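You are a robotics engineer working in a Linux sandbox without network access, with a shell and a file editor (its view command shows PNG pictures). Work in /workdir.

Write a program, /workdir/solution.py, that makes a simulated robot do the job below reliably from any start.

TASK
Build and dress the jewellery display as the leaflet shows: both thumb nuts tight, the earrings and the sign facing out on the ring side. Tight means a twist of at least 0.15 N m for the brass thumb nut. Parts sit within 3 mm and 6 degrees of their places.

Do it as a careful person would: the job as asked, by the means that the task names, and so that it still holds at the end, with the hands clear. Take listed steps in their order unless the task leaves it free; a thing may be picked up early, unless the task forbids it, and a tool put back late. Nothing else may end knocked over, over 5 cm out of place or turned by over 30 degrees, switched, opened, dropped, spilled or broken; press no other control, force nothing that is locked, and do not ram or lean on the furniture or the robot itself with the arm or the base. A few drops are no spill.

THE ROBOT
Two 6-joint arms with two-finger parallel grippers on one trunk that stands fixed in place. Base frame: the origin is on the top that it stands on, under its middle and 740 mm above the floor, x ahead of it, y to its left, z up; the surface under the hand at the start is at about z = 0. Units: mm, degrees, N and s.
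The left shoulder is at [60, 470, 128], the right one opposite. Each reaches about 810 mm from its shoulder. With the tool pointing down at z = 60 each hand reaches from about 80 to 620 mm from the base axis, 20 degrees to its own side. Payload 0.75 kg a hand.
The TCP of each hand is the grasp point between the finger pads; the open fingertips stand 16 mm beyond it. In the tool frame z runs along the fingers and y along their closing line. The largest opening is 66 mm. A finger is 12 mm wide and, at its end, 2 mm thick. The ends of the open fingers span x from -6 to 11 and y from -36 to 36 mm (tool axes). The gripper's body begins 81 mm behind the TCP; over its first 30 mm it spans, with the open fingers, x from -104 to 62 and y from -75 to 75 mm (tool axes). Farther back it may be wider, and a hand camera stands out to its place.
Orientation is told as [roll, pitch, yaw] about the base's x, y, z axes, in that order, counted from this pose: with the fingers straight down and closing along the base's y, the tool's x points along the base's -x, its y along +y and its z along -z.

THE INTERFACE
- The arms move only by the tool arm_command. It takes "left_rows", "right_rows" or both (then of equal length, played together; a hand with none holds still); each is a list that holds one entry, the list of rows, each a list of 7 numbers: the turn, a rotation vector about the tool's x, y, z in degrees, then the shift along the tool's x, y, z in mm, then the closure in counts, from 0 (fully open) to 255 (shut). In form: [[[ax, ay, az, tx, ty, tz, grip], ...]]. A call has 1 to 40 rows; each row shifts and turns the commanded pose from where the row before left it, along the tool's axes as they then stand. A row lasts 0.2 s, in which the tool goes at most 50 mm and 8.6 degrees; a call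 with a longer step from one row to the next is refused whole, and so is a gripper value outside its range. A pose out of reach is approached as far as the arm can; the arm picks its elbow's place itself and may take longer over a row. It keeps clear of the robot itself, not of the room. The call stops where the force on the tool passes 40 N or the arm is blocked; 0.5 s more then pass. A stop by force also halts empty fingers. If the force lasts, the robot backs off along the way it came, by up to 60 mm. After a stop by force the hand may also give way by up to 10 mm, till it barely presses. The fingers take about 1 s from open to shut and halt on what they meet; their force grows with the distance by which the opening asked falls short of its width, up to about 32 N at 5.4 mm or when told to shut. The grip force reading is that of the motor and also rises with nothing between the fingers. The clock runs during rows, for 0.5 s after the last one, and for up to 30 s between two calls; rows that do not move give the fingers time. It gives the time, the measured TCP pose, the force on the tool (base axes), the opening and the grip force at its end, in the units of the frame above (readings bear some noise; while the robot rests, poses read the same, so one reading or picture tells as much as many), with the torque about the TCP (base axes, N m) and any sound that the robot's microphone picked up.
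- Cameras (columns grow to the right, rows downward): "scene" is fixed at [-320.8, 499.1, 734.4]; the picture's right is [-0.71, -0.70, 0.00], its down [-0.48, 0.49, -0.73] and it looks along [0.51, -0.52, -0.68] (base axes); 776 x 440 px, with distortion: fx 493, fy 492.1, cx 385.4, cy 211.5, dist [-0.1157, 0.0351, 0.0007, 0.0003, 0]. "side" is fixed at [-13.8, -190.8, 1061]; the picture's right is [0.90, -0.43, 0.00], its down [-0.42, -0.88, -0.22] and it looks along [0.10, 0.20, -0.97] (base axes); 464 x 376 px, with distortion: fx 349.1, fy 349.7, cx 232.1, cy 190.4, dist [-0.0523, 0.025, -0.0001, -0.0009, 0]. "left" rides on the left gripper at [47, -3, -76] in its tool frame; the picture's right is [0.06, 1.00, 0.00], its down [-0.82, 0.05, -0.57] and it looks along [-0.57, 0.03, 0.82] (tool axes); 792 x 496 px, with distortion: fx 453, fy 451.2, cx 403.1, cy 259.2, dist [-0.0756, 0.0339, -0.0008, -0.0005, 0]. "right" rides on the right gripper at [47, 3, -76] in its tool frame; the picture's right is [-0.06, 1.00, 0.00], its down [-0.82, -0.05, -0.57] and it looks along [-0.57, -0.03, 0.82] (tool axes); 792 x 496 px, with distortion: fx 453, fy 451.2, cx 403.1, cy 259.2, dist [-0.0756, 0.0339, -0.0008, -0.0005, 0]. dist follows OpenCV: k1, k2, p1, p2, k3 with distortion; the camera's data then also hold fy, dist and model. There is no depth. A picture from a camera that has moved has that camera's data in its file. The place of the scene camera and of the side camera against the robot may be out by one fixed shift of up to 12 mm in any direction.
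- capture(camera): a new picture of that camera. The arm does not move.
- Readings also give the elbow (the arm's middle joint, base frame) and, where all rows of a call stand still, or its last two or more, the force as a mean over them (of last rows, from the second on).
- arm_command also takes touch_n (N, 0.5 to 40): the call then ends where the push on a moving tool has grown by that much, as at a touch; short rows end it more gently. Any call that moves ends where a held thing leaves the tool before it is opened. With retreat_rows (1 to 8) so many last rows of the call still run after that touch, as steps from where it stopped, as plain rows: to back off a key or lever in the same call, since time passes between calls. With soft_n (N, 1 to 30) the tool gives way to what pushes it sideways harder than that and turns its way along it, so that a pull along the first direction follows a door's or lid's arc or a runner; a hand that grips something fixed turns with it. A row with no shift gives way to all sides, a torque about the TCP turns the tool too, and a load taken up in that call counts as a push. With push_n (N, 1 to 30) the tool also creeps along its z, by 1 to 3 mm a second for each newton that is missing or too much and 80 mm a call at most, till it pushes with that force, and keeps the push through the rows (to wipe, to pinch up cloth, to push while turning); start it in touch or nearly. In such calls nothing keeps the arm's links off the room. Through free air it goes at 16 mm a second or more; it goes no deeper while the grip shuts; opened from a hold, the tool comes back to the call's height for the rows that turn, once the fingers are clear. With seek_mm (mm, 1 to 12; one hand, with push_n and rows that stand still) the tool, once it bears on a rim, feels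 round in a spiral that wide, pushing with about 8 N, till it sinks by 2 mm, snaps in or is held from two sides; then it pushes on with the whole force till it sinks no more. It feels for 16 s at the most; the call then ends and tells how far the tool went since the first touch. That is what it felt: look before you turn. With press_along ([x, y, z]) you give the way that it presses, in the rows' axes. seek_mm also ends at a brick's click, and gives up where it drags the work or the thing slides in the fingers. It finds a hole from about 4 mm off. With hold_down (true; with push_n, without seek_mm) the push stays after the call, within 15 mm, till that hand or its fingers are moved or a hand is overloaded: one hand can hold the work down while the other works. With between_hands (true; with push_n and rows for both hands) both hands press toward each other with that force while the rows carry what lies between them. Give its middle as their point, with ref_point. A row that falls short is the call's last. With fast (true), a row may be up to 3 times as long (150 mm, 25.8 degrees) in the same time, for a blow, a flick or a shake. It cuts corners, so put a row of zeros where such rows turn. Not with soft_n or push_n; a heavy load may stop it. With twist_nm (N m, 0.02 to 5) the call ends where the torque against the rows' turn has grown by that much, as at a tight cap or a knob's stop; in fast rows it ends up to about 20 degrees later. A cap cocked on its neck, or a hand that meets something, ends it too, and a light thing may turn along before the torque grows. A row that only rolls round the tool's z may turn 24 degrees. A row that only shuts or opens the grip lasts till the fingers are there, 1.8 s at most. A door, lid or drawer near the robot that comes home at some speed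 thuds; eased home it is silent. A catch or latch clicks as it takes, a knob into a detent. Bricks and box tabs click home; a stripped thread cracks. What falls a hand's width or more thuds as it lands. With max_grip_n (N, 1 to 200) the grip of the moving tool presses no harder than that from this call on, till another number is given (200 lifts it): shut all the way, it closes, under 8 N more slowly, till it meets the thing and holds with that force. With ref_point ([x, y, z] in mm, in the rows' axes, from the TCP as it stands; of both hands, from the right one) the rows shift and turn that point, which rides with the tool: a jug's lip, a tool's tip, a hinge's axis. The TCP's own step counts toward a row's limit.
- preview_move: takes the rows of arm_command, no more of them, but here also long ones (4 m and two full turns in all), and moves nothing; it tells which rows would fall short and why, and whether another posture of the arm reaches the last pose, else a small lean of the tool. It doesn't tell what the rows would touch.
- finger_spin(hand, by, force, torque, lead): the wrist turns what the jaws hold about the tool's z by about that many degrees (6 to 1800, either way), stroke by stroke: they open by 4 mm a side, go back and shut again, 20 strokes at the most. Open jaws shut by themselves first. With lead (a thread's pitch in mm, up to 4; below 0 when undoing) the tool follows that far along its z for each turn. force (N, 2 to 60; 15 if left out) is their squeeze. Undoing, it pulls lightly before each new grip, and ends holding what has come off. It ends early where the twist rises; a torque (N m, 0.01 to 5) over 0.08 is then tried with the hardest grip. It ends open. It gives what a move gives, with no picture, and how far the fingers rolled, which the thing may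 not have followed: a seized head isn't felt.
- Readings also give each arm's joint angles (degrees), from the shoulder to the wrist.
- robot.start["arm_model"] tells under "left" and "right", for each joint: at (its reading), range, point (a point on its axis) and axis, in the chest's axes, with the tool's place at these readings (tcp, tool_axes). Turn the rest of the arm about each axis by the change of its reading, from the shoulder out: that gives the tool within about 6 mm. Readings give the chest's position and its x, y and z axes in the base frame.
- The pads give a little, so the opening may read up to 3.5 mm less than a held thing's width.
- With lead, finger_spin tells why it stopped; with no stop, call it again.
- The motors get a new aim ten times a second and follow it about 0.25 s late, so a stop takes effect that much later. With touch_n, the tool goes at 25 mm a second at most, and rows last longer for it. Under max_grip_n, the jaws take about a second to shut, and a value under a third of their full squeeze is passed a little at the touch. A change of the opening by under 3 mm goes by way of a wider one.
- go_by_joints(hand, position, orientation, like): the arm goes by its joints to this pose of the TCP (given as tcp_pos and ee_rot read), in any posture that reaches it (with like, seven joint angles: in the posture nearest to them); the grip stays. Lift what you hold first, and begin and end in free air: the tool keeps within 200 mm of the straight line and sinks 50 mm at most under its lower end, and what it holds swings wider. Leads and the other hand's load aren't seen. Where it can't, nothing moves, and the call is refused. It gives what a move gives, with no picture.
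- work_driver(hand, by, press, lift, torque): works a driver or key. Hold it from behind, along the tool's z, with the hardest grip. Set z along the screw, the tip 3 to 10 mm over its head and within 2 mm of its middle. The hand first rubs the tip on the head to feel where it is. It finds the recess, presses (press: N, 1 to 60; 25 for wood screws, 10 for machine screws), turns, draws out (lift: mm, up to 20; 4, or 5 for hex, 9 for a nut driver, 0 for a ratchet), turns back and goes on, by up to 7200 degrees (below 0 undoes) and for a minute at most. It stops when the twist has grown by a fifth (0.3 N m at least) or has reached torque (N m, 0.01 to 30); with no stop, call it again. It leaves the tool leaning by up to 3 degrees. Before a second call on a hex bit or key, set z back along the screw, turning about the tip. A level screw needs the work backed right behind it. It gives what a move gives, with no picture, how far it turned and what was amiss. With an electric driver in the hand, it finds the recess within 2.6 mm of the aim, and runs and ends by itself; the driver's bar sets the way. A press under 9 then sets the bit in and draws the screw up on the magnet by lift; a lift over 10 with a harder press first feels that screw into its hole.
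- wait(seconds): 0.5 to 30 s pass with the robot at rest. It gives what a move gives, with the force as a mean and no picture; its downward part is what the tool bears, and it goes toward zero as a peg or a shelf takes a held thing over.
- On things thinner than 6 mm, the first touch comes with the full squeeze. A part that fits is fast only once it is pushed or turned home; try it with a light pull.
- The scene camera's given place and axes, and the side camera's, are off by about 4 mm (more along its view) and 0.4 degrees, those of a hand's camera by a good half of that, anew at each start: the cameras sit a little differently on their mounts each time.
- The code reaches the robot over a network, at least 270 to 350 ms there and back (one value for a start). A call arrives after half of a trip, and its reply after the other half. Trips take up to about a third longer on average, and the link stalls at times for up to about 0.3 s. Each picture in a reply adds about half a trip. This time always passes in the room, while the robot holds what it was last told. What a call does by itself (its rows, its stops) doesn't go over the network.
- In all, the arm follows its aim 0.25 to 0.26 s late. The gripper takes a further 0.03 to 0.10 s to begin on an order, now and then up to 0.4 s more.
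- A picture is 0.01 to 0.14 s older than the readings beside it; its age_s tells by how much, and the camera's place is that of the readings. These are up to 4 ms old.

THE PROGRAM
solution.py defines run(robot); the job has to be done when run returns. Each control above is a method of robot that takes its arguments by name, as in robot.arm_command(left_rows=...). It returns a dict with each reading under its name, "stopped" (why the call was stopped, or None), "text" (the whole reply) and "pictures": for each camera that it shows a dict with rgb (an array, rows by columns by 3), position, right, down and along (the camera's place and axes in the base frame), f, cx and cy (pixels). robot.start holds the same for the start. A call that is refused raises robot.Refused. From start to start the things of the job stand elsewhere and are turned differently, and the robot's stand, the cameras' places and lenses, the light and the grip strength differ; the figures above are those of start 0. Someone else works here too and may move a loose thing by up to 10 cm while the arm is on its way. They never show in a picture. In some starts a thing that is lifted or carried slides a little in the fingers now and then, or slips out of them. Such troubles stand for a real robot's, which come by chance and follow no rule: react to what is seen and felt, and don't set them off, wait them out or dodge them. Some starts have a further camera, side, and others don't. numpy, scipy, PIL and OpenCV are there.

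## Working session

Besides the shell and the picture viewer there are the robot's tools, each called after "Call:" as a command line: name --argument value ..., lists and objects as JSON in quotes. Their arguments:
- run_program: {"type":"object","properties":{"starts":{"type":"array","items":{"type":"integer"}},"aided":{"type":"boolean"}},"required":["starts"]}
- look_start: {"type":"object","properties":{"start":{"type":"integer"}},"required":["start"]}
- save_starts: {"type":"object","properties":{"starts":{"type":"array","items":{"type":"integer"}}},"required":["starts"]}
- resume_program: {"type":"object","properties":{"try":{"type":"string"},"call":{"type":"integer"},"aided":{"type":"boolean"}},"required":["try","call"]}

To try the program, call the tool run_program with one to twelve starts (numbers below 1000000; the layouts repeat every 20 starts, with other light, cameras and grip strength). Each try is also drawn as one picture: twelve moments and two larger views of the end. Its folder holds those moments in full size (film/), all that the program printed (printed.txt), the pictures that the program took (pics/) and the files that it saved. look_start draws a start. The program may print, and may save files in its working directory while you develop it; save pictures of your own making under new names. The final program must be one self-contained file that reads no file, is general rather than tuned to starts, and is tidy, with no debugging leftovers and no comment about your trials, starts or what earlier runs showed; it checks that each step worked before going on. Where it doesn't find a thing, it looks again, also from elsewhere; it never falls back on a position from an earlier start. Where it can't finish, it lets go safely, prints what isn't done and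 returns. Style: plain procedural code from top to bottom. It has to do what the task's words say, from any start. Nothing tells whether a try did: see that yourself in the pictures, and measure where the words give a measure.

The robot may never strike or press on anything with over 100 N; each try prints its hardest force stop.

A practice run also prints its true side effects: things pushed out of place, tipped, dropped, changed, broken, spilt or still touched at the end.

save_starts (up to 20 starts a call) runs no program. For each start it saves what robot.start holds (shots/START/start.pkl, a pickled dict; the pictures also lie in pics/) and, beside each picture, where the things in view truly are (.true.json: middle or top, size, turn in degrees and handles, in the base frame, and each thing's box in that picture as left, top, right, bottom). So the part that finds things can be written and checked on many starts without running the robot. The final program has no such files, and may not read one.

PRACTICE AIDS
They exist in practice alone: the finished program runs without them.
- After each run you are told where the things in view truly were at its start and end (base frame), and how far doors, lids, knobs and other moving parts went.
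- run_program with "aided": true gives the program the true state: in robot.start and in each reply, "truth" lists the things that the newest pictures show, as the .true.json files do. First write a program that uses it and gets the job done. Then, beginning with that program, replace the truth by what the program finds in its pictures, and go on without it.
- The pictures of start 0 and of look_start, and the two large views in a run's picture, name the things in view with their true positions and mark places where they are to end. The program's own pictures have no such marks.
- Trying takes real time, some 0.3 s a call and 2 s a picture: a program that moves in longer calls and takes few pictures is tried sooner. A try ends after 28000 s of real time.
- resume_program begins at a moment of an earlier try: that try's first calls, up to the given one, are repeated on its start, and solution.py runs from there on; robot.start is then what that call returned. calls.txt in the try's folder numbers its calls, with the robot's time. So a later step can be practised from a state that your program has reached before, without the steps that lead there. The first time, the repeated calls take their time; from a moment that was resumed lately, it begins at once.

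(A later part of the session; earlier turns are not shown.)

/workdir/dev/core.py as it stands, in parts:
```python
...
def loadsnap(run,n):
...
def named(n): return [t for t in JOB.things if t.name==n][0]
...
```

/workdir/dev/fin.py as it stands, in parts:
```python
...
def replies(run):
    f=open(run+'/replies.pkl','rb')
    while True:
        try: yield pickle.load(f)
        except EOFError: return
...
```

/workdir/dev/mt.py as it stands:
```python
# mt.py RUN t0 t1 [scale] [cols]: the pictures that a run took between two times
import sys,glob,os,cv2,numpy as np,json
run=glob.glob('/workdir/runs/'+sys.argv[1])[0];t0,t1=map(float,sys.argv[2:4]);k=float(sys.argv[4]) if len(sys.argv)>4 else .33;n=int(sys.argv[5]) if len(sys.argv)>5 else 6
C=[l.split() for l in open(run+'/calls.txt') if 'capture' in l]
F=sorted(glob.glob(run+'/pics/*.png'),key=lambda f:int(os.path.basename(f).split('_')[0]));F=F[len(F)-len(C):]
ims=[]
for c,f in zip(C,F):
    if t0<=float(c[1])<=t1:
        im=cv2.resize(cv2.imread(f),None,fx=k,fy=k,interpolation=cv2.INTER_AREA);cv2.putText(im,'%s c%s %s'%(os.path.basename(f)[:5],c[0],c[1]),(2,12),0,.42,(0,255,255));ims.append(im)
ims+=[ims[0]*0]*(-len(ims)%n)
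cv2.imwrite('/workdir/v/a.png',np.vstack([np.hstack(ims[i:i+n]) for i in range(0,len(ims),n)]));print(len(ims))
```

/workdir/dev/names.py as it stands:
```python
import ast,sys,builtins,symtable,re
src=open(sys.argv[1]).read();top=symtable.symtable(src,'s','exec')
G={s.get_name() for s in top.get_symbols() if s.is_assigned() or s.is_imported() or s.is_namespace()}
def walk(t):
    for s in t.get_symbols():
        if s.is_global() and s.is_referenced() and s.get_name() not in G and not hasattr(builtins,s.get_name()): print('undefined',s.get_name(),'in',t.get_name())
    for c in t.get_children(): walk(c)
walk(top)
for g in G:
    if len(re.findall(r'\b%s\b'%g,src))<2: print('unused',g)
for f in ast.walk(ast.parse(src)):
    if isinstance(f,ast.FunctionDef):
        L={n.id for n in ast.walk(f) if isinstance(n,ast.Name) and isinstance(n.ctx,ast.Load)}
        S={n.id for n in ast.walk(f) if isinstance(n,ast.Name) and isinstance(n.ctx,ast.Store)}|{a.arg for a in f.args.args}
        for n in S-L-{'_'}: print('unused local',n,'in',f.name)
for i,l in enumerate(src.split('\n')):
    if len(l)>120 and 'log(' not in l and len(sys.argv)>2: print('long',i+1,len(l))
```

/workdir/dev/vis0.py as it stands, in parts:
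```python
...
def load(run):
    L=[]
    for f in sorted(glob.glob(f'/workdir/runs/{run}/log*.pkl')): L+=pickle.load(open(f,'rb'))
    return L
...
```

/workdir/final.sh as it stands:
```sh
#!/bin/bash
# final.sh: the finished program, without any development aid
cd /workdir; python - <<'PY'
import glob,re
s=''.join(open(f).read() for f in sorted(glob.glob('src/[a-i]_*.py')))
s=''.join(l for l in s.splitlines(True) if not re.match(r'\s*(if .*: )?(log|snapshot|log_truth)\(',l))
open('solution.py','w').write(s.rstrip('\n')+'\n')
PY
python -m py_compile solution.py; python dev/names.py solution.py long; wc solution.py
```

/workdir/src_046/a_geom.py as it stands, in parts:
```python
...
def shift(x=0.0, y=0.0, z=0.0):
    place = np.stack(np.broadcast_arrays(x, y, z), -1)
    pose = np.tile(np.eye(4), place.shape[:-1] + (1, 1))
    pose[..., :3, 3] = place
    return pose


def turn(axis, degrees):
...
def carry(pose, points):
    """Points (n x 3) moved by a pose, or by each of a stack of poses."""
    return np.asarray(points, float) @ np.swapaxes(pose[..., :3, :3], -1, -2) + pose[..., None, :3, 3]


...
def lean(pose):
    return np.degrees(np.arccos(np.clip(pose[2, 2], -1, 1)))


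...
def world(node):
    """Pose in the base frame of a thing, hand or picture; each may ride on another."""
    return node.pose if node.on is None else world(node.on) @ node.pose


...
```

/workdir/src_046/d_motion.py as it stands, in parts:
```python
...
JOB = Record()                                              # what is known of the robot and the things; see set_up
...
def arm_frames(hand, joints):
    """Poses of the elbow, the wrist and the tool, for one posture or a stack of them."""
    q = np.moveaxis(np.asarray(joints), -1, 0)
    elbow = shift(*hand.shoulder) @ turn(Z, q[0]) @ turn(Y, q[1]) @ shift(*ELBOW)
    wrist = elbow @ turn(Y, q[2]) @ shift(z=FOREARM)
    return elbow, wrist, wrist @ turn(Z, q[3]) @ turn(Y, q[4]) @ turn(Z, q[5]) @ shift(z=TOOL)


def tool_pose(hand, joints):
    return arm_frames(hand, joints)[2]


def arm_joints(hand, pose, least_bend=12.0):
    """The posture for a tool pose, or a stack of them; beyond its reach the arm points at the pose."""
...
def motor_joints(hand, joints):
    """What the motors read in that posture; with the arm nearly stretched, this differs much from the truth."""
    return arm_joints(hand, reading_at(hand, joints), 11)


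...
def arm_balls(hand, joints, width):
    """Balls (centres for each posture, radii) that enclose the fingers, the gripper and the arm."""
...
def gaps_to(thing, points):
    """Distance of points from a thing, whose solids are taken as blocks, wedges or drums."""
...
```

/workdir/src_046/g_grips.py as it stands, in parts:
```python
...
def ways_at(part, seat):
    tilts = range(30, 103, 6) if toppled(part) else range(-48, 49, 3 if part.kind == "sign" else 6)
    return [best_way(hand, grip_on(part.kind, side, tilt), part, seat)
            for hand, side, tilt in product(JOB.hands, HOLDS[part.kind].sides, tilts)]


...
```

```bash
cd /workdir && python3 dev/mt.py 046_start3019 1790 1900 0.6 2; ls runs/046_start3019/film
```

```text
8
00_0s.png
01_49s.png
02_123s.png
03_176s.png
04_289s.png
05_456s.png
06_633s.png
07_972s.png
08_1143s.png
09_1337s.png
10_1648s.png
11_1873s.png
```

View /workdir/v/a.png

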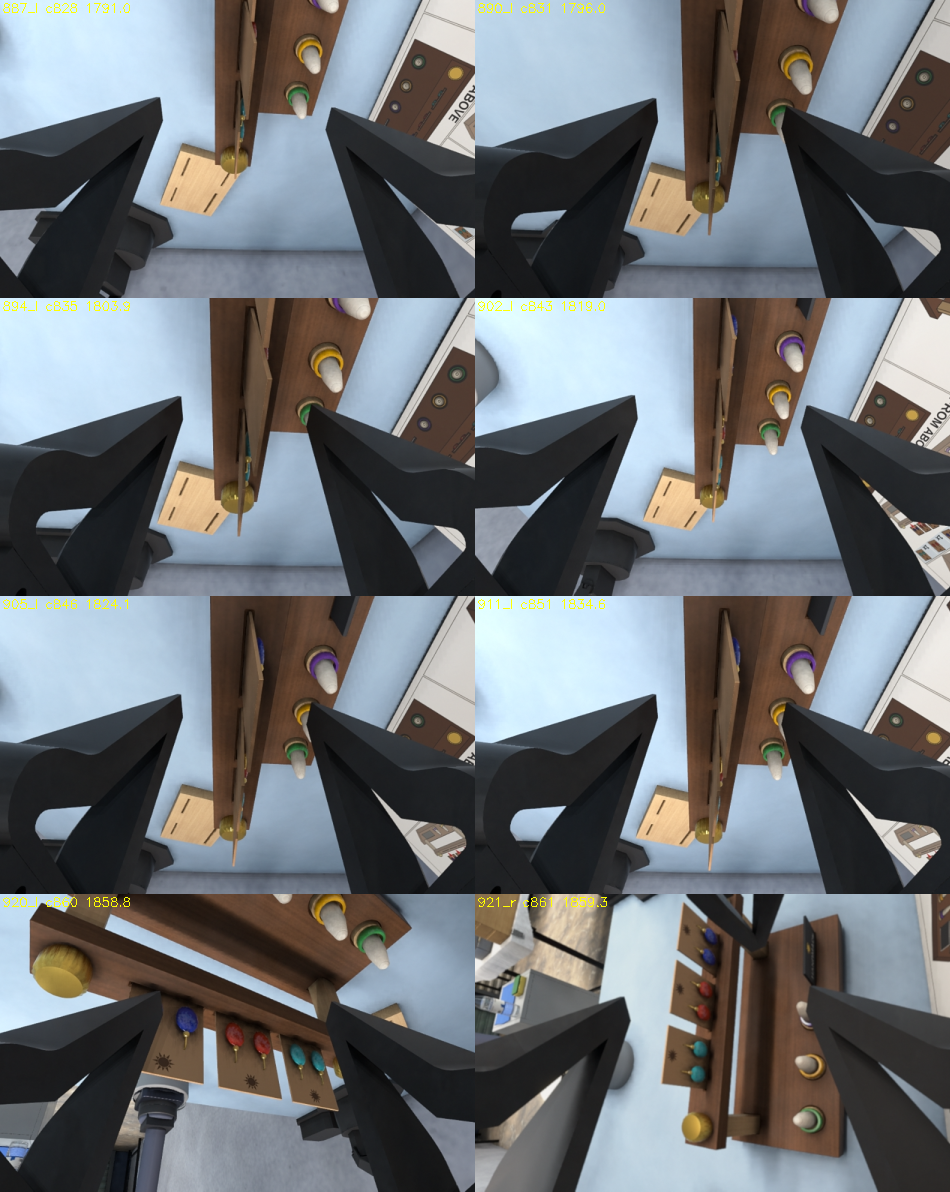

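```bash
cd /workdir && grep -n "card view\|TROUBLE\|trouble\|stones\|route" runs/046_start3014/log.txt | cut -c1-200; sed -n '638,642p;684,688p' runs/046_start3014/trace.txt | cut -c1-200; python3 - <<'EOF'
import pickle
f=open('/workdir/runs/046_start3014/replies.pkl','rb');R=[]
try:
    while 1: R.append(pickle.load(f))
except EOFError: pass
for i in (639,640,641,685,686,687): print(i,R[i][1].get('right_joint angles'),R[i][1].get('right_elbow'),R[i][1].get('right_tcp_pos'))
EOF
grep -n '"pole"\|"arm foot"' src/b_model.py; grep -h "robot's body" runs/*/log.txt | wc -l; grep -l "robot's body" runs/*/log.txt
```

```text
548:1333.0 c636 p191 card view right [0.51 0.63 0.47] [-13.55 -45.09 135.71  23.83 114.54 -28.25] 399
551:1342.1 c638 p192 stones [0.   0.   0.   0.   5.11 0.   0.   0.   2.9 ] 2.90
556:1350.5 c641 p193 TROUBLE out of reach 
557:1350.5 c641 p193 SNAP 115 trouble 242
567:1458.3 c687 p212 TROUBLE out of reach 
568:1458.3 c687 p212 SNAP 118 trouble 242
706:1855.4 c867 p270 stones [ 9.38  0.    0.    0.   10.06  0.    0.    0.    4.51] 13.90
638 1342.1 capture {'camera': 'right'}  
639 1347.8 arm_command {'right_rows': 18} [[202.7, -406.9, 98.5], [0.4, 38.7, -60.7], [1.0, -1.6, 3.7], [-0.03, 0.17, -0.01], 65.2, 0.1] []
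640 1347.8 capture {'camera': 'right'}  
641 1350.5 arm_command {'right_rows': 8} [[198.4, -390.4, 85.9], [1.6, 38.9, -59.9], [0.2, 0.4, 3.8], [0.03, 0.16, -0.08], 25.5, 0.0] ["right hand out of reach, approached as far as the arm can: row 7
642 1351.8 arm_command {'left_rows': 1} [[352.9, 436.1, 344.9], [-4.9, -12.9, -0.5], [2.8, -0.6, 3.9], [0.06, 0.1, 0.04], 65.7, 0.0] []
684 1443.3 capture {'camera': 'right'}  
685 1455.8 arm_command {'right_rows': 26} [[201.5, -406.1, 97.5], [0.4, -45.1, 119.2], [6.4, 0.4, -0.7], [-0.07, 0.09, 0.0], 65.5, 0.1] []
686 1455.8 capture {'camera': 'right'}  
687 1458.3 arm_command {'right_rows': 8} [[198.3, -389.7, 88.0], [-1.7, -44.8, 120.6], [1.3, 0.7, 4.1], [0.07, 0.11, -0.06], 25.5, 0.0] ["right hand out of reach, approached as far as the arm can: row
688 1459.4 arm_command {'left_rows': 1} [[353.1, 438.3, 345.8], [-4.8, -13.2, -0.5], [-0.6, 0.9, -0.4], [-0.02, 0.0, -0.03], 65.7, 0.1] []
639 [-13.0, -17.5, 0.0, 143.9, 28.2, 82.6, 36.8] [27.4, -460.5, 432.7] [202.7, -406.9, 98.5]
640 None None None
641 [-9.1, -17.3, 0.0, 146.8, 31.0, 78.2, 37.1] [28.9, -467.9, 433.2] [198.4, -390.4, 85.9]
685 [-15.6, -12.8, 0.0, 143.3, 30.0, 85.5, -147.3] [52.3, -468.8, 434.1] [201.5, -406.1, 97.5]
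686 None None None
687 [-12.0, -13.2, 0.0, 146.0, 32.9, 81.4, -147.3] [50.7, -465.8, 433.5] [198.3, -389.7, 88.0]
108:    "pole": make_shape([("black", lathe((56, 0), (56, 110))), ("black", lathe((30, 110), (30, 700)))], step=100),
109:    "arm foot": make_shape([("black", lathe((105, 0), (105, 14))), ("black", lathe((75, 14), (75, 150)))], step=100),
2
runs/046_start3014/log.txt
```

```bash
cd /workdir && grep -n "PLAN" runs/046_start3014/log.txt | tail -8; cat > /tmp/t.py <<'EOF'
exec(open('/workdir/dev/core.py').read())
for n in (115,118):
    loadsnap('046_start3014',n);h=JOB.hands[1]
    for q in h.joints,motor_joints(h,h.joints):
        c,r=arm_balls(h,q,h.width);foot=named('right foot')
        g=gaps_to(foot,c)-r;i=g.argmin()
        e,w,t=arm_frames(h,q)
        up=np.linspace(h.shoulder,carry(shift(*h.shoulder)@turn(Z,q[0])@turn(Y,q[1]),[[0,0,300]])[0],31)
        d=cdist(c[10:],up)-r[10:,None];j=np.unravel_index(d.argmin(),d.shape)
        print(q,'foot gap',g[i].round(1),carry(inv(t),c[i:i+1]),c[i],'wrist',w[:3,3],'overhead',norm((w[:3,3]-h.shoulder)[:2]),'upper',d.min().round(1),carry(inv(t),c[10+j[0]][None]),up[j[1]])
    card=[t for t in JOB.things if t.kind=='turquoise'][0]
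    h.mishaps=[]
    for w in ways_at(card,card.on):
        if w.cost<np.inf: print(w.hand.name,round(180-lean(w.grip)),round(w.cost,1),arm_joints(w.hand,world(w.seat)@w.turn@w.grip).round())
EOF
python3 /tmp/t.py; sed -n 60,114p src/g_grips.py
```

```text
391: 817.5 c380 p143 PLAN shelf 1 left 22.40 8.34 0.00 
418: 868.9 c407 p153 PLAN nut 8 left 9.80 11.13 0.00 
445: 921.5 c433 p163 PLAN nut 7 right 9.04 11.92 12.00 
552:1342.1 c638 p192 PLAN turquoise right 22.48 14.14 42.00 
563:1443.3 c684 p211 PLAN turquoise right 26.52 14.68 48.00 
574:1545.5 c730 p230 PLAN turquoise right 37.30 13.95 30.00 
605:1611.5 c759 p240 PLAN carnelian right 11.45 10.20 24.00 
635:1679.6 c789 p250 PLAN lapis right 23.93 12.11 36.00 
[ -9.86 -16.33 145.64  32.93  80.56  37.9 ] foot gap 16.3 [[  8. -62. -88.]] [ 170.54 -461.86  163.87] wrist [ 261.84 -505.09  242.56] overhead 204.86431948965588 upper 94.5 [[  8. -62. -88.]] [  60. -470.  128.]
[ -9.16 -17.32 146.82  30.97  78.17  37.22] foot gap 10.7 [[  8. -62. -88.]] [ 166.69 -464.18  158.04] wrist [ 256.46 -501.68  241.29] overhead 198.99473854558462 upper 89.0 [[  8. -62. -88.]] [  60. -470.  128.]
right 42 18.4 [ 75.  -7. 141. -27.  80. 150.]
right 18 27.7 [ 16. -29. 150.  20.  64.  69.]
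right 24 29.2 [  9. -26. 150.  25.  66.  59.]
right 30 32.0 [  3. -23. 150.  29.  69.  51.]
right 36 27.1 [ -2. -19. 150.  32.  72.  43.]
right 42 23.6 [ -6. -14. 150.  35.  75.  37.]
right 48 22.1 [-10.  -9. 149.  37.  77.  31.]
right 48 25.7 [  -9.  -10.  149.   37.   78. -147.]
right 42 29.8 [  -5.  -15.  150.   35.   75. -142.]
right 36 30.9 [  -1.  -20.  150.   33.   72. -135.]
right 30 26.9 [   5.  -24.  150.   29.   69. -128.]
right 24 31.4 [  11.  -27.  150.   25.   67. -119.]
right 18 27.8 [  18.  -29.  150.   20.   64. -109.]
right 42 17.1 [ 76.  -6. 141. -27.  80. -29.]
right 48 20.2 [ 78.  -1. 140. -29.  83. -25.]
[ -12.69  -12.32  144.84   34.98   83.93 -146.43] foot gap 19.1 [[-16.  62. -88.]] [ 172.4  -463.01  166.79] wrist [ 269.97 -517.27  231.01] overhead 215.22212530280197 upper 96.3 [[-16.  62. -88.]] [  57.92 -469.53  137.77]
[ -12.07  -13.19  146.03   32.95   81.48 -147.25] foot gap 12.4 [[-16.  62. -88.]] [ 167.82 -465.04  160.38] wrist [ 264.82 -513.81  229.67] overhead 209.4495162754042 upper 90.4 [[-16.  62. -88.]] [  57.77 -469.52  137.74]
right 42 18.3 [ 75.  -7. 141. -28.  81. 150.]
right 18 24.4 [ 16. -29. 150.  20.  64.  68.]
right 24 25.7 [  9. -26. 150.  25.  67.  59.]
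right 30 27.9 [  3. -23. 150.  29.  69.  51.]
right 36 25.0 [ -2. -19. 150.  32.  72.  43.]
right 42 22.5 [ -7. -14. 149.  35.  75.  37.]
right 48 21.5 [-10.  -9. 149.  37.  77.  31.]
right 48 24.5 [  -9.  -10.  149.   37.   78. -147.]
right 42 27.1 [  -5.  -15.  149.   35.   75. -142.]
right 36 27.3 [  -1.  -20.  150.   33.   72. -135.]
right 30 24.5 [   5.  -24.  150.   29.   70. -128.]
right 24 27.1 [  11.  -27.  150.   25.   67. -119.]
right 18 24.4 [  18.  -29.  150.   20.   64. -109.]
right 42 17.1 [ 76.  -6. 141. -27.  80. -29.]
right 48 20.2 [ 78.  -1. 140. -29.  83. -25.]
        costs += sum(20 * np.exp(-(norm(posture - mishap, axis=1) / 45) ** 2) for mishap in hand.mishaps)
        costs[(gaps <= 0) | (room < 1.5)] = np.inf
        if costs.min() < way.cost:
            way.cost, way.turn, way.opening = costs.min(), hold.turns[able[costs.argmin()]], opening
    way.cost += ((180 - lean(grip)) / 20) ** 2
    return way


def ways_at(part, seat):
    tilts = range(30, 103, 6) if toppled(part) else range(-48, 49, 3 if part.kind == "sign" else 6)
    return [best_way(hand, grip_on(part.kind, side, tilt), part, seat)
            for hand, side, tilt in product(JOB.hands, HOLDS[part.kind].sides, tilts)]


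def easiest_way(part):
    way = min(ways_at(part, place_of(part)), key=lambda one: one.cost)
    if way.cost == np.inf:
        raise Trouble("no hand reaches the %s" % part.kind)
    return way


def cost_of(moves):
    return sum(way.cost for move in moves for way in move)


def best_move(takings, leavings):
    return min(zip(takings, leavings), key=lambda move: cost_of([move]))


def stations(part):
    """Free seats where a part can be left for a new grip: slots for cards, else open spots of the table."""
    if part.kind in JOB.slots:
        free = [slot for slot in JOB.slots[part.kind] if all(
            thing is part or norm((world(thing) - world(slot))[:3, 3]) > 4 for thing in JOB.things)]
        return [make_seat(slot.on, slot.pose @ turn(Z, angle), slot.depth) for slot in free for angle in (0, 180)]
    ends = np.linspace(*part.shape.corners[[0, -1]] * [0, 0, 1] if toppled(part) else HOLDS[part.kind].ends, 7)
    stance = turn(Z, 180) @ LYING[part.kind] if toppled(part) else turn(Z, heading(JOB.base.pose))
    poses = shift(*TABLE_SPOTS[:, :2].T) @ stance
    room = np.min([gaps_to(thing, carry(poses, ends)).min(1) for thing in JOB.things if thing is not part], 0)
    costs = norm(TABLE_SPOTS[:, :2] - [220, 0], axis=1) - 4 * room.clip(max=70)
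    return [make_seat(None, poses[k], 0) for k in np.argsort(costs) if room[k] > 40][:24:3]


def move_aside(part, spots):
    """The easiest move that brings the part to one of the spots."""
    takings = ways_at(part, place_of(part))
    return min((best_move(takings, ways_at(part, spot)) for spot in spots), key=lambda move: cost_of([move]))


def plan_moves(part, seat):
    """The easiest moves, each a way to take the part and a way to leave it, that bring it to the seat."""
    takings, leavings = ways_at(part, place_of(part)), ways_at(part, seat)
    plans = [[best_move(takings, leavings)]]
    if cost_of(plans[0]) > 70:
        stops = [ways_at(part, station) for station in stations(part)]
```

```bash
cd /workdir && cat > /tmp/t.py <<'EOF'
exec(open('/workdir/dev/core.py').read())
loadsnap('046_start3014',115)
out=[]
for f in sorted(glob.glob('/workdir/runs/0[34]*/replies.pkl')):
    g=open(f,'rb');R=[]
    try:
        while 1: R.append(pickle.load(g))
    except Exception: pass
    for h in JOB.hands:
        Q=np.array([np.delete(r[h.name+'_joint angles'],2) for _,r in R if h.name+'_joint angles' in r])
        if not len(Q): continue
        c,r=arm_balls(h,Q,30);gap=gaps_to(named(h.name+' foot'),c)-r
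        i,j=np.unravel_index(gap.argmin(),gap.shape)
        out.append((gap.min().round(1),f.split('/')[-2],h.name,Q[i].round(),carry(inv(tool_pose(h,Q[i])),c[i,j][None])[0].round(),c[i,j,2].round()))
out.sort(key=lambda o:o[0])
for o in out[:14]: print(*o)
card=[t for t in JOB.things if t.kind=='turquoise'][0];h=JOB.hands[1];h.mishaps=[]
for w in ways_at(card,card.on):
    if w.cost<np.inf:
        q=arm_joints(w.hand,world(w.seat)@w.turn@w.grip);c,r=arm_balls(h,q,26);print(round(180-lean(w.grip)),round(w.cost,1),q.round(),(gaps_to(named('right foot'),c)-r).min().round(1))
EOF
python3 /tmp/t.py
```

```text
-1.5 046_start3014 right [   6.  -24.  151.   28.   67. -128.] [-16.  62. -88.] 153.0
2.2 039_start2014 right [  4. -22. 150.  27.  67.  50.] [  8. -62. -88.] 148.0
6.2 040_start2040 right [   2.  -42.  158.   48.   69. -106.] [  8.  62. -88.] 172.0
16.8 046_start3017 right [ 12. -22. 147.  25.  66.  58.] [  8. -62. -88.] 158.0
17.7 039_start2037 right [ 18. -25. 147.  20.  64.  67.] [  8. -62. -88.] 161.0
18.3 039_start2008 right [  0. -43. 158.  55.  67.  -7.] [  8. -62. -88.] 145.0
18.8 040_start2037 right [ 12. -21. 147.  25.  67.  59.] [  8. -62. -88.] 158.0
26.9 044_start3001 right [ 12. -27. 149.  44.  78. -60.] [ 49.   0. -85.] 165.0
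31.6 042_start3002 right [  17.  -33.  162.   64.   41. -105.] [   0.    0. -165.] 199.0
36.3 046_start3020 right [  90.   -6.  145.   14.   58. -153.] [ -92.    0. -115.] 159.0
40.9 044_start3007 left [  0. -47. 134.  19. 110.   5.] [ -1. -17.  16.] 191.0
41.8 039_start2020 left [ 66.  -8. 145.  -3.  60.   2.] [ 8. 15. 15.] 10.0
42.0 046_start3020 left [ 66.  -8. 145.  -4.  60.  -0.] [ 8. 17. 16.] 9.0
42.2 042_start3000 left [ 66.  -8. 145.  -4.  61.   0.] [ 8. 17. 16.] 11.0
42 18.4 [ 75.  -7. 141. -27.  80. 150.] 35.5
18 27.7 [ 16. -29. 150.  20.  64.  69.] 3.4
24 29.2 [  9. -26. 150.  25.  66.  59.] 3.3
30 32.0 [  3. -23. 150.  29.  69.  51.] 3.0
36 27.1 [ -2. -19. 150.  32.  72.  43.] 4.3
42 23.6 [ -6. -14. 150.  35.  75.  37.] 6.3
48 22.1 [-10.  -9. 149.  37.  77.  31.] 8.8
48 25.7 [  -9.  -10.  149.   37.   78. -147.] 5.8
42 29.8 [  -5.  -15.  150.   35.   75. -142.] 3.8
36 30.9 [  -1.  -20.  150.   33.   72. -135.] 3.4
30 26.9 [   5.  -24.  150.   29.   69. -128.] 4.1
24 31.4 [  11.  -27.  150.   25.   67. -119.] 3.0
18 27.8 [  18.  -29.  150.   20.   64. -109.] 3.4
42 17.1 [ 76.  -6. 141. -27.  80. -29.] 42.9
48 20.2 [ 78.  -1. 140. -29.  83. -25.] 48.5
```

```bash
cd /workdir && for r in 046_start3020 039_start2020; do n=$(grep -n "slipped" runs/$r/log.txt | head -1 | cut -d: -f1); sed -n "$((n-14)),$((n))p" runs/$r/log.txt | grep -v "SNAP\|settle" | cut -c1-200; sed -n "$n,\$p" runs/$r/log.txt | grep "credit nut" | head -3 | cut -c1-120; c=$(sed -n "${n}p" runs/$r/log.txt | awk '{print substr($2,2)}'); sed -n "$((c-2)),$((c))p" runs/$r/trace.txt | cut -c1-260; done; grep -E "[0-9]\. +[0-9]+\.\] rack" /tmp/mc/a.txt; cat dev/t54.py; sed -n 1,119p src/b_model.py
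```

```text
 875.3 c402 p150 seen [-0.46 -0.05  0.02  0.02 -1.77  0.26] [-3.6  4.  -1.7]
 882.3 c407 p152 measure [-1.23  0.78  0.87] [ 0.98  0.31 -1.46] | nut 0.63/1.00 base 0.93/0.22 shelf 0.58/0.21 post 0.00/0.00 post 0.00/0.00 | nut 0.75/1.00 base 0.79/0.42 shelf 0.60/0.45 post 0.54/0
 882.3 c407 p152 placed nut 8 [-0.32  0.18  0.34  0.39  0.12  0.1 ]
 882.3 c407 p152 PLAN nut 7 right 10.49 11.61 12.00 
 897.0 c410 p153 measure [-0.11  0.01  0.39] | nut 0.69/1.00
 901.8 c413 p154 measure [-0.16 -0.01  0.55] | nut 0.64/1.00
 901.8 c413 p154 at grip [0.65 0.03 0.77 0.09 0.7  0.69]
 903.8 c414 p154 gripped nut 7 23.60 33.50
 907.1 c416 p154 TROUBLE the nut has slipped out of the fingers 
 996.6 c460 p172 credit nut 7 [  19.29 -297.67] [0.   0.01 0.46] 0.00
414 903.8 arm_command {'right_rows': 1} [[12.3, -292.9, 18.2], [1.0, 12.2, 102.9], [0.0, -1.6, 1.9], [0.16, 0.06, 0.01], 23.6, 33.5] []
415 905.4 arm_command {'right_rows': 4} [[12.1, -293.7, 25.8], [1.0, 12.2, 102.9], [0.2, 0.0, -5.9], [0.14, -0.03, 0.01], 23.6, 33.0] []
416 907.1 arm_command {'right_rows': 4} [[11.8, -293.9, 45.8], [1.2, 12.2, 103.1], [1.6, -0.3, -5.4], [0.11, 0.06, 0.12], 15.7, 0.0] []
 947.0 c432 p161 seen [ 0.49  0.02  0.25 -0.1   0.74  0.05] [-6.3 -9.6 -2.3]
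 953.3 c437 p163 measure [-0.25  0.52 -1.25] [ 0.37  1.15 -0.04] | nut 0.54/1.00 base 0.96/0.26 shelf 0.66/0.55 post 0.00/0.00 post 0.00/0.00 | nut 0.81/1.00 base 0.95/0.71 shelf 0.66/0.98 post 0.87/0
 953.3 c437 p163 placed nut 8 [0.19 0.04 0.03 0.09 0.84 0.13]
 953.3 c437 p163 TRUTH brass thumb nut [-111.28   35.87  135.  ] 107.00 {'tilt': 0}
 953.3 c437 p163 PLAN nut 7 right 14.46 13.02 24.00 
 964.0 c440 p164 measure [ 0.11  0.07 -0.26] | nut 0.61/1.00
 968.7 c443 p165 measure [ 0.14 -0.   -0.36] | nut 0.62/1.00
 968.7 c443 p165 at grip [-0.9   0.37 -0.74 -0.28  0.02  0.16]
 970.7 c444 p165 gripped nut 7 23.40 33.10
 973.9 c446 p165 TROUBLE the nut has slipped out of the fingers 
1066.5 c490 p183 credit nut 7 [90.21 -6.45] [0.   0.24 0.28 0.41 0.42 0.45] 0.00
444 970.7 arm_command {'right_rows': 1} [[103.3, -9.3, 20.4], [-0.4, 25.5, -29.1], [0.4, 0.0, 3.5], [-0.02, -0.09, -0.05], 23.4, 33.1] []
445 972.4 arm_command {'right_rows': 4} [[103.2, -10.0, 25.8], [-0.7, 25.4, -29.3], [1.1, 1.6, -6.6], [0.15, -0.04, 0.0], 23.4, 33.2] []
446 973.9 arm_command {'right_rows': 3} [[102.7, -10.1, 44.8], [-0.8, 25.5, -29.3], [-0.4, 0.9, -5.6], [0.12, -0.04, 0.04], 0.0, 25.8] []
100 base [285.  -1.  82.] rack [ 476. -386.  -96.]: 
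105 base [340.  34.  79.] rack [ 385. -323.  -92.]: 
110 base [394. -14.  79.] rack [ 458. -354.  -66.]: 
115 base [376.  19.  83.] rack [ 331. -312.  -99.]: 
120 base [330.  45.  90.] rack [ 352. -388.  -61.]: 
125 base [335.  31.  90.] rack [ 351. -421.  -68.]: 
130 base [388.  36.  96.] rack [ 357. -332.  -65.]: 
135 base [425.  26. 101.] rack [ 320. -400.  -78.]: !!! no hand could bring the sign to its place
140 base [327. -59.  87.] rack [ 422. -393.  -96.]: 
145 base [334. -42.  93.] rack [ 419. -405.  -65.]: 
# offline: plan the whole build on fully random layouts
import t48
from t48 import *
POOL={}
for n in range(20):
    for t in true_things(truths(n)):
        k='small' if t.kind in('cone',*RINGS) else t.kind+('L' if t.pose[1,3]>0 else 'R') if t.kind=='post' else t.kind
        POOL.setdefault(k,[]).append(t.pose)
def layout(n):
    loadsnap(runs[n%20],1);rnd=np.random.default_rng(n);U=rnd.uniform
    for h in JOB.hands: h.mishaps=[];h.stand=rnd.normal(0,[6,4,2]);h.offsets=rnd.normal(0,[1,.5,.5,3.5,3.5,3.5])
    free=[t for t in JOB.things if t.on is None and t.kind in('base','rack',*HOLDS)]
    placed=[t for t in JOB.things if t.on is None and t not in free]
    free.sort(key=lambda t:-t.shape.radius-100*(t.kind=='rack')-200*(t.kind=='base'))
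    for t in free:
        old=t.pose;d=heading(old)-heading(world(named('sign')))
        for k in range(3000):
            if t.kind=='base': t.pose=shift(min(440,max(285,JOB.leaflet.pose[0,3]-U(95,175))),U(-60,60))@turn(Z,(90 if n%5==0 else -90)+rnd.normal(0,8))
            elif t.kind=='rack': t.pose=shift(U(200,450),U(-405,-255))@turn(Z,d+U(-115,-55))
            else:
                P=POOL['small' if t.kind in('cone',*RINGS) else t.kind+('L' if old[1,3]>0 else 'R') if t.kind=='post' else t.kind];p=P[rnd.integers(len(P))]
                t.pose=shift(*(p[:2,3]+rnd.normal(0,25+k/10,2)))@turn(Z,heading(p)+rnd.normal(0,10))
            P=carry(t.pose,t.shape.points[t.shape.points[:,2]<30])
            if min(min(gaps_to(o,P).min(),gaps_to(t,carry(o.pose,o.shape.points)).min()) for o in placed)>19 and 80<t.pose[0,3]<JOB.leaflet.pose[0,3]+35 and abs(t.pose[1,3])<460: break
        placed.append(t)
t48.layout=layout
if __name__=='__main__':
    for s in Pool(int(sys.argv[2])).imap(one,eval(sys.argv[1])): print(s,flush=True)
# ---------------------------------------------------------------------------
# Shapes: each is a set of convex solids, with its origin under its middle
# ---------------------------------------------------------------------------

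# Colours as they differ from the table's: the ranges of hue, of saturation and of log brightness.
COLOURS = {
    "table": (-180, 180, 0.0, 0.05, -1.0, 1.0),
    "walnut": (-45, -15, 0.08, 1.2, -4.0, -0.6),
    "beech": (-58, -51, 0.34, 0.58, -1.6, 0.4),
    "white": (-56, -40, 0.14, 0.28, -2.3, 1.0),
    "brass": (-80, -65, 0.38, 1.5, -1.8, 0.5),
    "kraft": (-48, -43, 0.48, 0.9, -1.6, -0.4),
    "black": (-180, 180, 0.0, 0.3, -5.0, -1.25),
    "jade": (-160, -112, 0.25, 2.0, -2.5, 0.2),
    "amber": (-85, -52, 0.25, 3.0, -2.0, 0.6),
    "amethyst": (15, 85, 0.2, 2.0, -3.0, 0.0),
    "turquoise": (168, 200, 0.3, 2.0, -2.0, 0.2),
    "carnelian": (-28, 0, 0.55, 2.5, -3.0, -0.3),
    "lapis": (92, 125, 0.35, 2.0, -3.0, -0.2),
}


def block(xs, ys, zs):
    return np.array(list(product(xs, ys, zs)), float)


def circle(radius, z, x=0.0, y=0.0):
    angles = np.arange(32) * np.pi / 16
    radius = radius * 1.002
    return np.c_[x + radius * np.cos(angles), y + radius * np.sin(angles), np.full(32, z)]


def lathe(*profile):
    return np.vstack([circle(radius, z) for radius, z in profile])


def oblong(length, width, z, x=0.0, y=0.0):
    return np.array([[x + i * length / 2, y + j * width / 2, z] for i, j in ((1, -1), (1, 1), (-1, 1), (-1, -1))])


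def make_shape(solids, mouths=(), step=2.0):
    """Points along the edges of the solids (colour, corners) and round their holes, at the foot of the chamfer."""
    edges, hulls, boxes = [], [], []
    for colour, corners in solids:
        hull = ConvexHull(corners)
        hulls.append(np.unique(hull.equations.round(4), axis=0))
        boxes.append((corners.min(0), corners.max(0)))
        for face, neighbours in enumerate(hull.neighbors):
            for k, other in enumerate(neighbours):
                one, two = hull.equations[face, :3], hull.equations[other, :3]
                if face < other and one @ two < 0.9999:
                    a, b = corners[np.delete(hull.simplices[face], k)]
                    edges.append((a, b, (one, two), one + two, 0.25 * (one + two), one @ two < 0.5, colour))
    up = np.array([0.0, 0.0, 1.0])
    for loop in mouths:
        for a, b in zip(loop, np.roll(loop, -1, 0)):
            inward = np.cross(up, b - a) / norm(b - a)
            edges.append((a, b, (up + inward, up + inward), inward, 1.6 * up, True, solids[0][0]))
    rows = []
    for a, b, faces, outward, proud, sharp, colour in edges:
        count = max(1, round(norm(b - a) / step))
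        rows += [(a + (b - a) * (k + 0.5) / count, (b - a) / count, faces, outward, proud,
                  sharp, list(COLOURS).index(colour)) for k in range(count)]
    points, along, faces, outward, proud, sharp, colour = map(np.array, zip(*rows))
    low, high = points.min(0), points.max(0)
    return Record(points=points, along=along, faces=faces, outward=outward, probes=points + proud, sharp=sharp,
                  colour=colour, hulls=hulls, boxes=np.array(boxes), middle=(low + high) / 2,
                  radius=norm(high - low) / 2, corners=np.vstack([corners for _, corners in solids]))


def finger_shape(side):
    """One finger, with y counted from its tip's inner face."""
    wedge = np.array([[8.4, 0, 16], [-1.3, 0, 16], [8.4, 2.35, 16], [-1.3, 2.35, 16],
                      [16.7, 4.15, -25], [-16.2, 4.15, -25], [16.7, 19.6, -25], [-16.2, 19.6, -25]])
    knuckle = np.array([[x, y, z] for y in (5, 27) for x, z in
                        ((14, -22), (23, -33), (28, -44), (28, -75), (-31, -75), (-31, -38), (-25, -22))], float)
    return [make_shape([("black", corners * [1, side, 1])]) for corners in (wedge, knuckle)]


BASE_TOP = 26.0
HOLES = [(-100, -34), (-45, -34), (10, -34)]
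SIGN_SLOT = (82, -34)
SOCKETS = [(-112, 36), (112, 36)]
CARD_SLOTS = [-56, 0, 56]
POST_BODY, NUT_START = 95.0, 117.0             # heights on a post: its shoulder, and a nut as it starts
RINGS = ["jade", "amber", "amethyst"]           # from left to right, as the leaflet shows them
CARDS = ["turquoise", "carnelian", "lapis"]
RACK_SLOTS = [(37, 35), (37, -35), (-48, 35), (-48, -35)]       # the first is the sign's
EAR_DROP = lathe((1.8, -9.6), (5.1, -7), (7, -2.5), (7, 2.5), (5.1, 7), (1.8, 9.6))[::4] * [1, 0.3, 1]

SHAPES = {
    "base": make_shape([("walnut", block((-135, 135), (-62, 62), (3, BASE_TOP)))],
                       [circle(13.3, 24.7, *at) for at in HOLES] + [oblong(70.8, 3.6, 24.8, *SIGN_SLOT)]
                       + [oblong(20.6, 20.6, 24.7, *at) for at in SOCKETS], step=4),
    "shelf": make_shape([("walnut", block((-130, 130), (-18, 18), (0, 16)))],
                        [circle(3.7, 14.7, x) for x, _ in SOCKETS] + [oblong(47, 2.4, 14.7, x) for x in CARD_SLOTS],
                        step=3),
    "cone": make_shape([("beech", lathe((13, 0), (13, 12))),
                        ("white", lathe((7.9, 12), (7.9, 36), (4.5, 52), (2, 54.6)))]),
    "post": make_shape([("beech", block((-10, 10), (-10, 10), (0, POST_BODY))),
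                        ("brass", lathe((3, POST_BODY), (3, 117.8), (1.9, 119)))], step=2.5),
    "nut": make_shape([("brass", lathe((11.05, 0), (12.5, 3.7), (12.5, 13.8), (10.3, 16.8))),
                       ("brass", lathe((10.3, 16.8), (10.5, 16.9)))]),
    "sign": make_shape([("black", block((-35, 35), (-1.5, 1.5), (0, 46)))]),
    "rack": make_shape([("beech", block((-82, 82), (-52, 52), (0, 18)))], step=4),
    "leaflet": make_shape([("white", np.array([[x, y, z] for y in (-210, 210)
                                               for x, z in ((0, 0), (155, 240), (185, 0))], float))], step=6),
    "pole": make_shape([("black", lathe((56, 0), (56, 110))), ("black", lathe((30, 110), (30, 700)))], step=100),
    "arm foot": make_shape([("black", lathe((105, 0), (105, 14))), ("black", lathe((75, 14), (75, 150)))], step=100),
    "gripper": make_shape([("black", block((-30, 22), (-75, 75), (-100, -76))),
                           ("black", block((-113, 0), (-22, 22), (-137, -93))),
                           ("black", block((-35, 35), (-40, 40), (-220, -100)))], step=20),
    **{stone: make_shape([(stone, lathe((11.4, 0), (12.3, 2.5), (12.3, 6.5), (11.4, 9)))], [circle(9.4, 8.8)])
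       for stone in RINGS},
    **{stone: make_shape([("kraft", block((-23, 23), (-0.8, 0.8), (0, 66)))]
                         + [(stone, EAR_DROP + [x, -2.8, 26.2]) for x in (-11, 11)]) for stone in CARDS},
}
```

```bash
cd /workdir && ls; cp solution.py /tmp/sol_before.py; ./final.sh; cmp solution.py /tmp/sol_before.py && echo same; cmp solution.py solution_046.py && echo same046; wc solution.py; grep -n "open(\|np.load\|pickle\|imwrite\|truth" solution.py | head
```

```text
__pycache__
all.txt
build.sh
crop.py
dev
final.sh
lay.py
mont.py
pics
resume.sh
runs
shots
solution.py
solution_038.py
solution_041.py
solution_046.py
src
src_025
src_038
src_041
src_046
start0
v
unused local row in stones_of
 1938 11545 93960 solution.py
same
same046
 1938 11545 93960 solution.py
573:    """What the motors read in that posture; with the arm nearly stretched, this differs much from the truth."""
```

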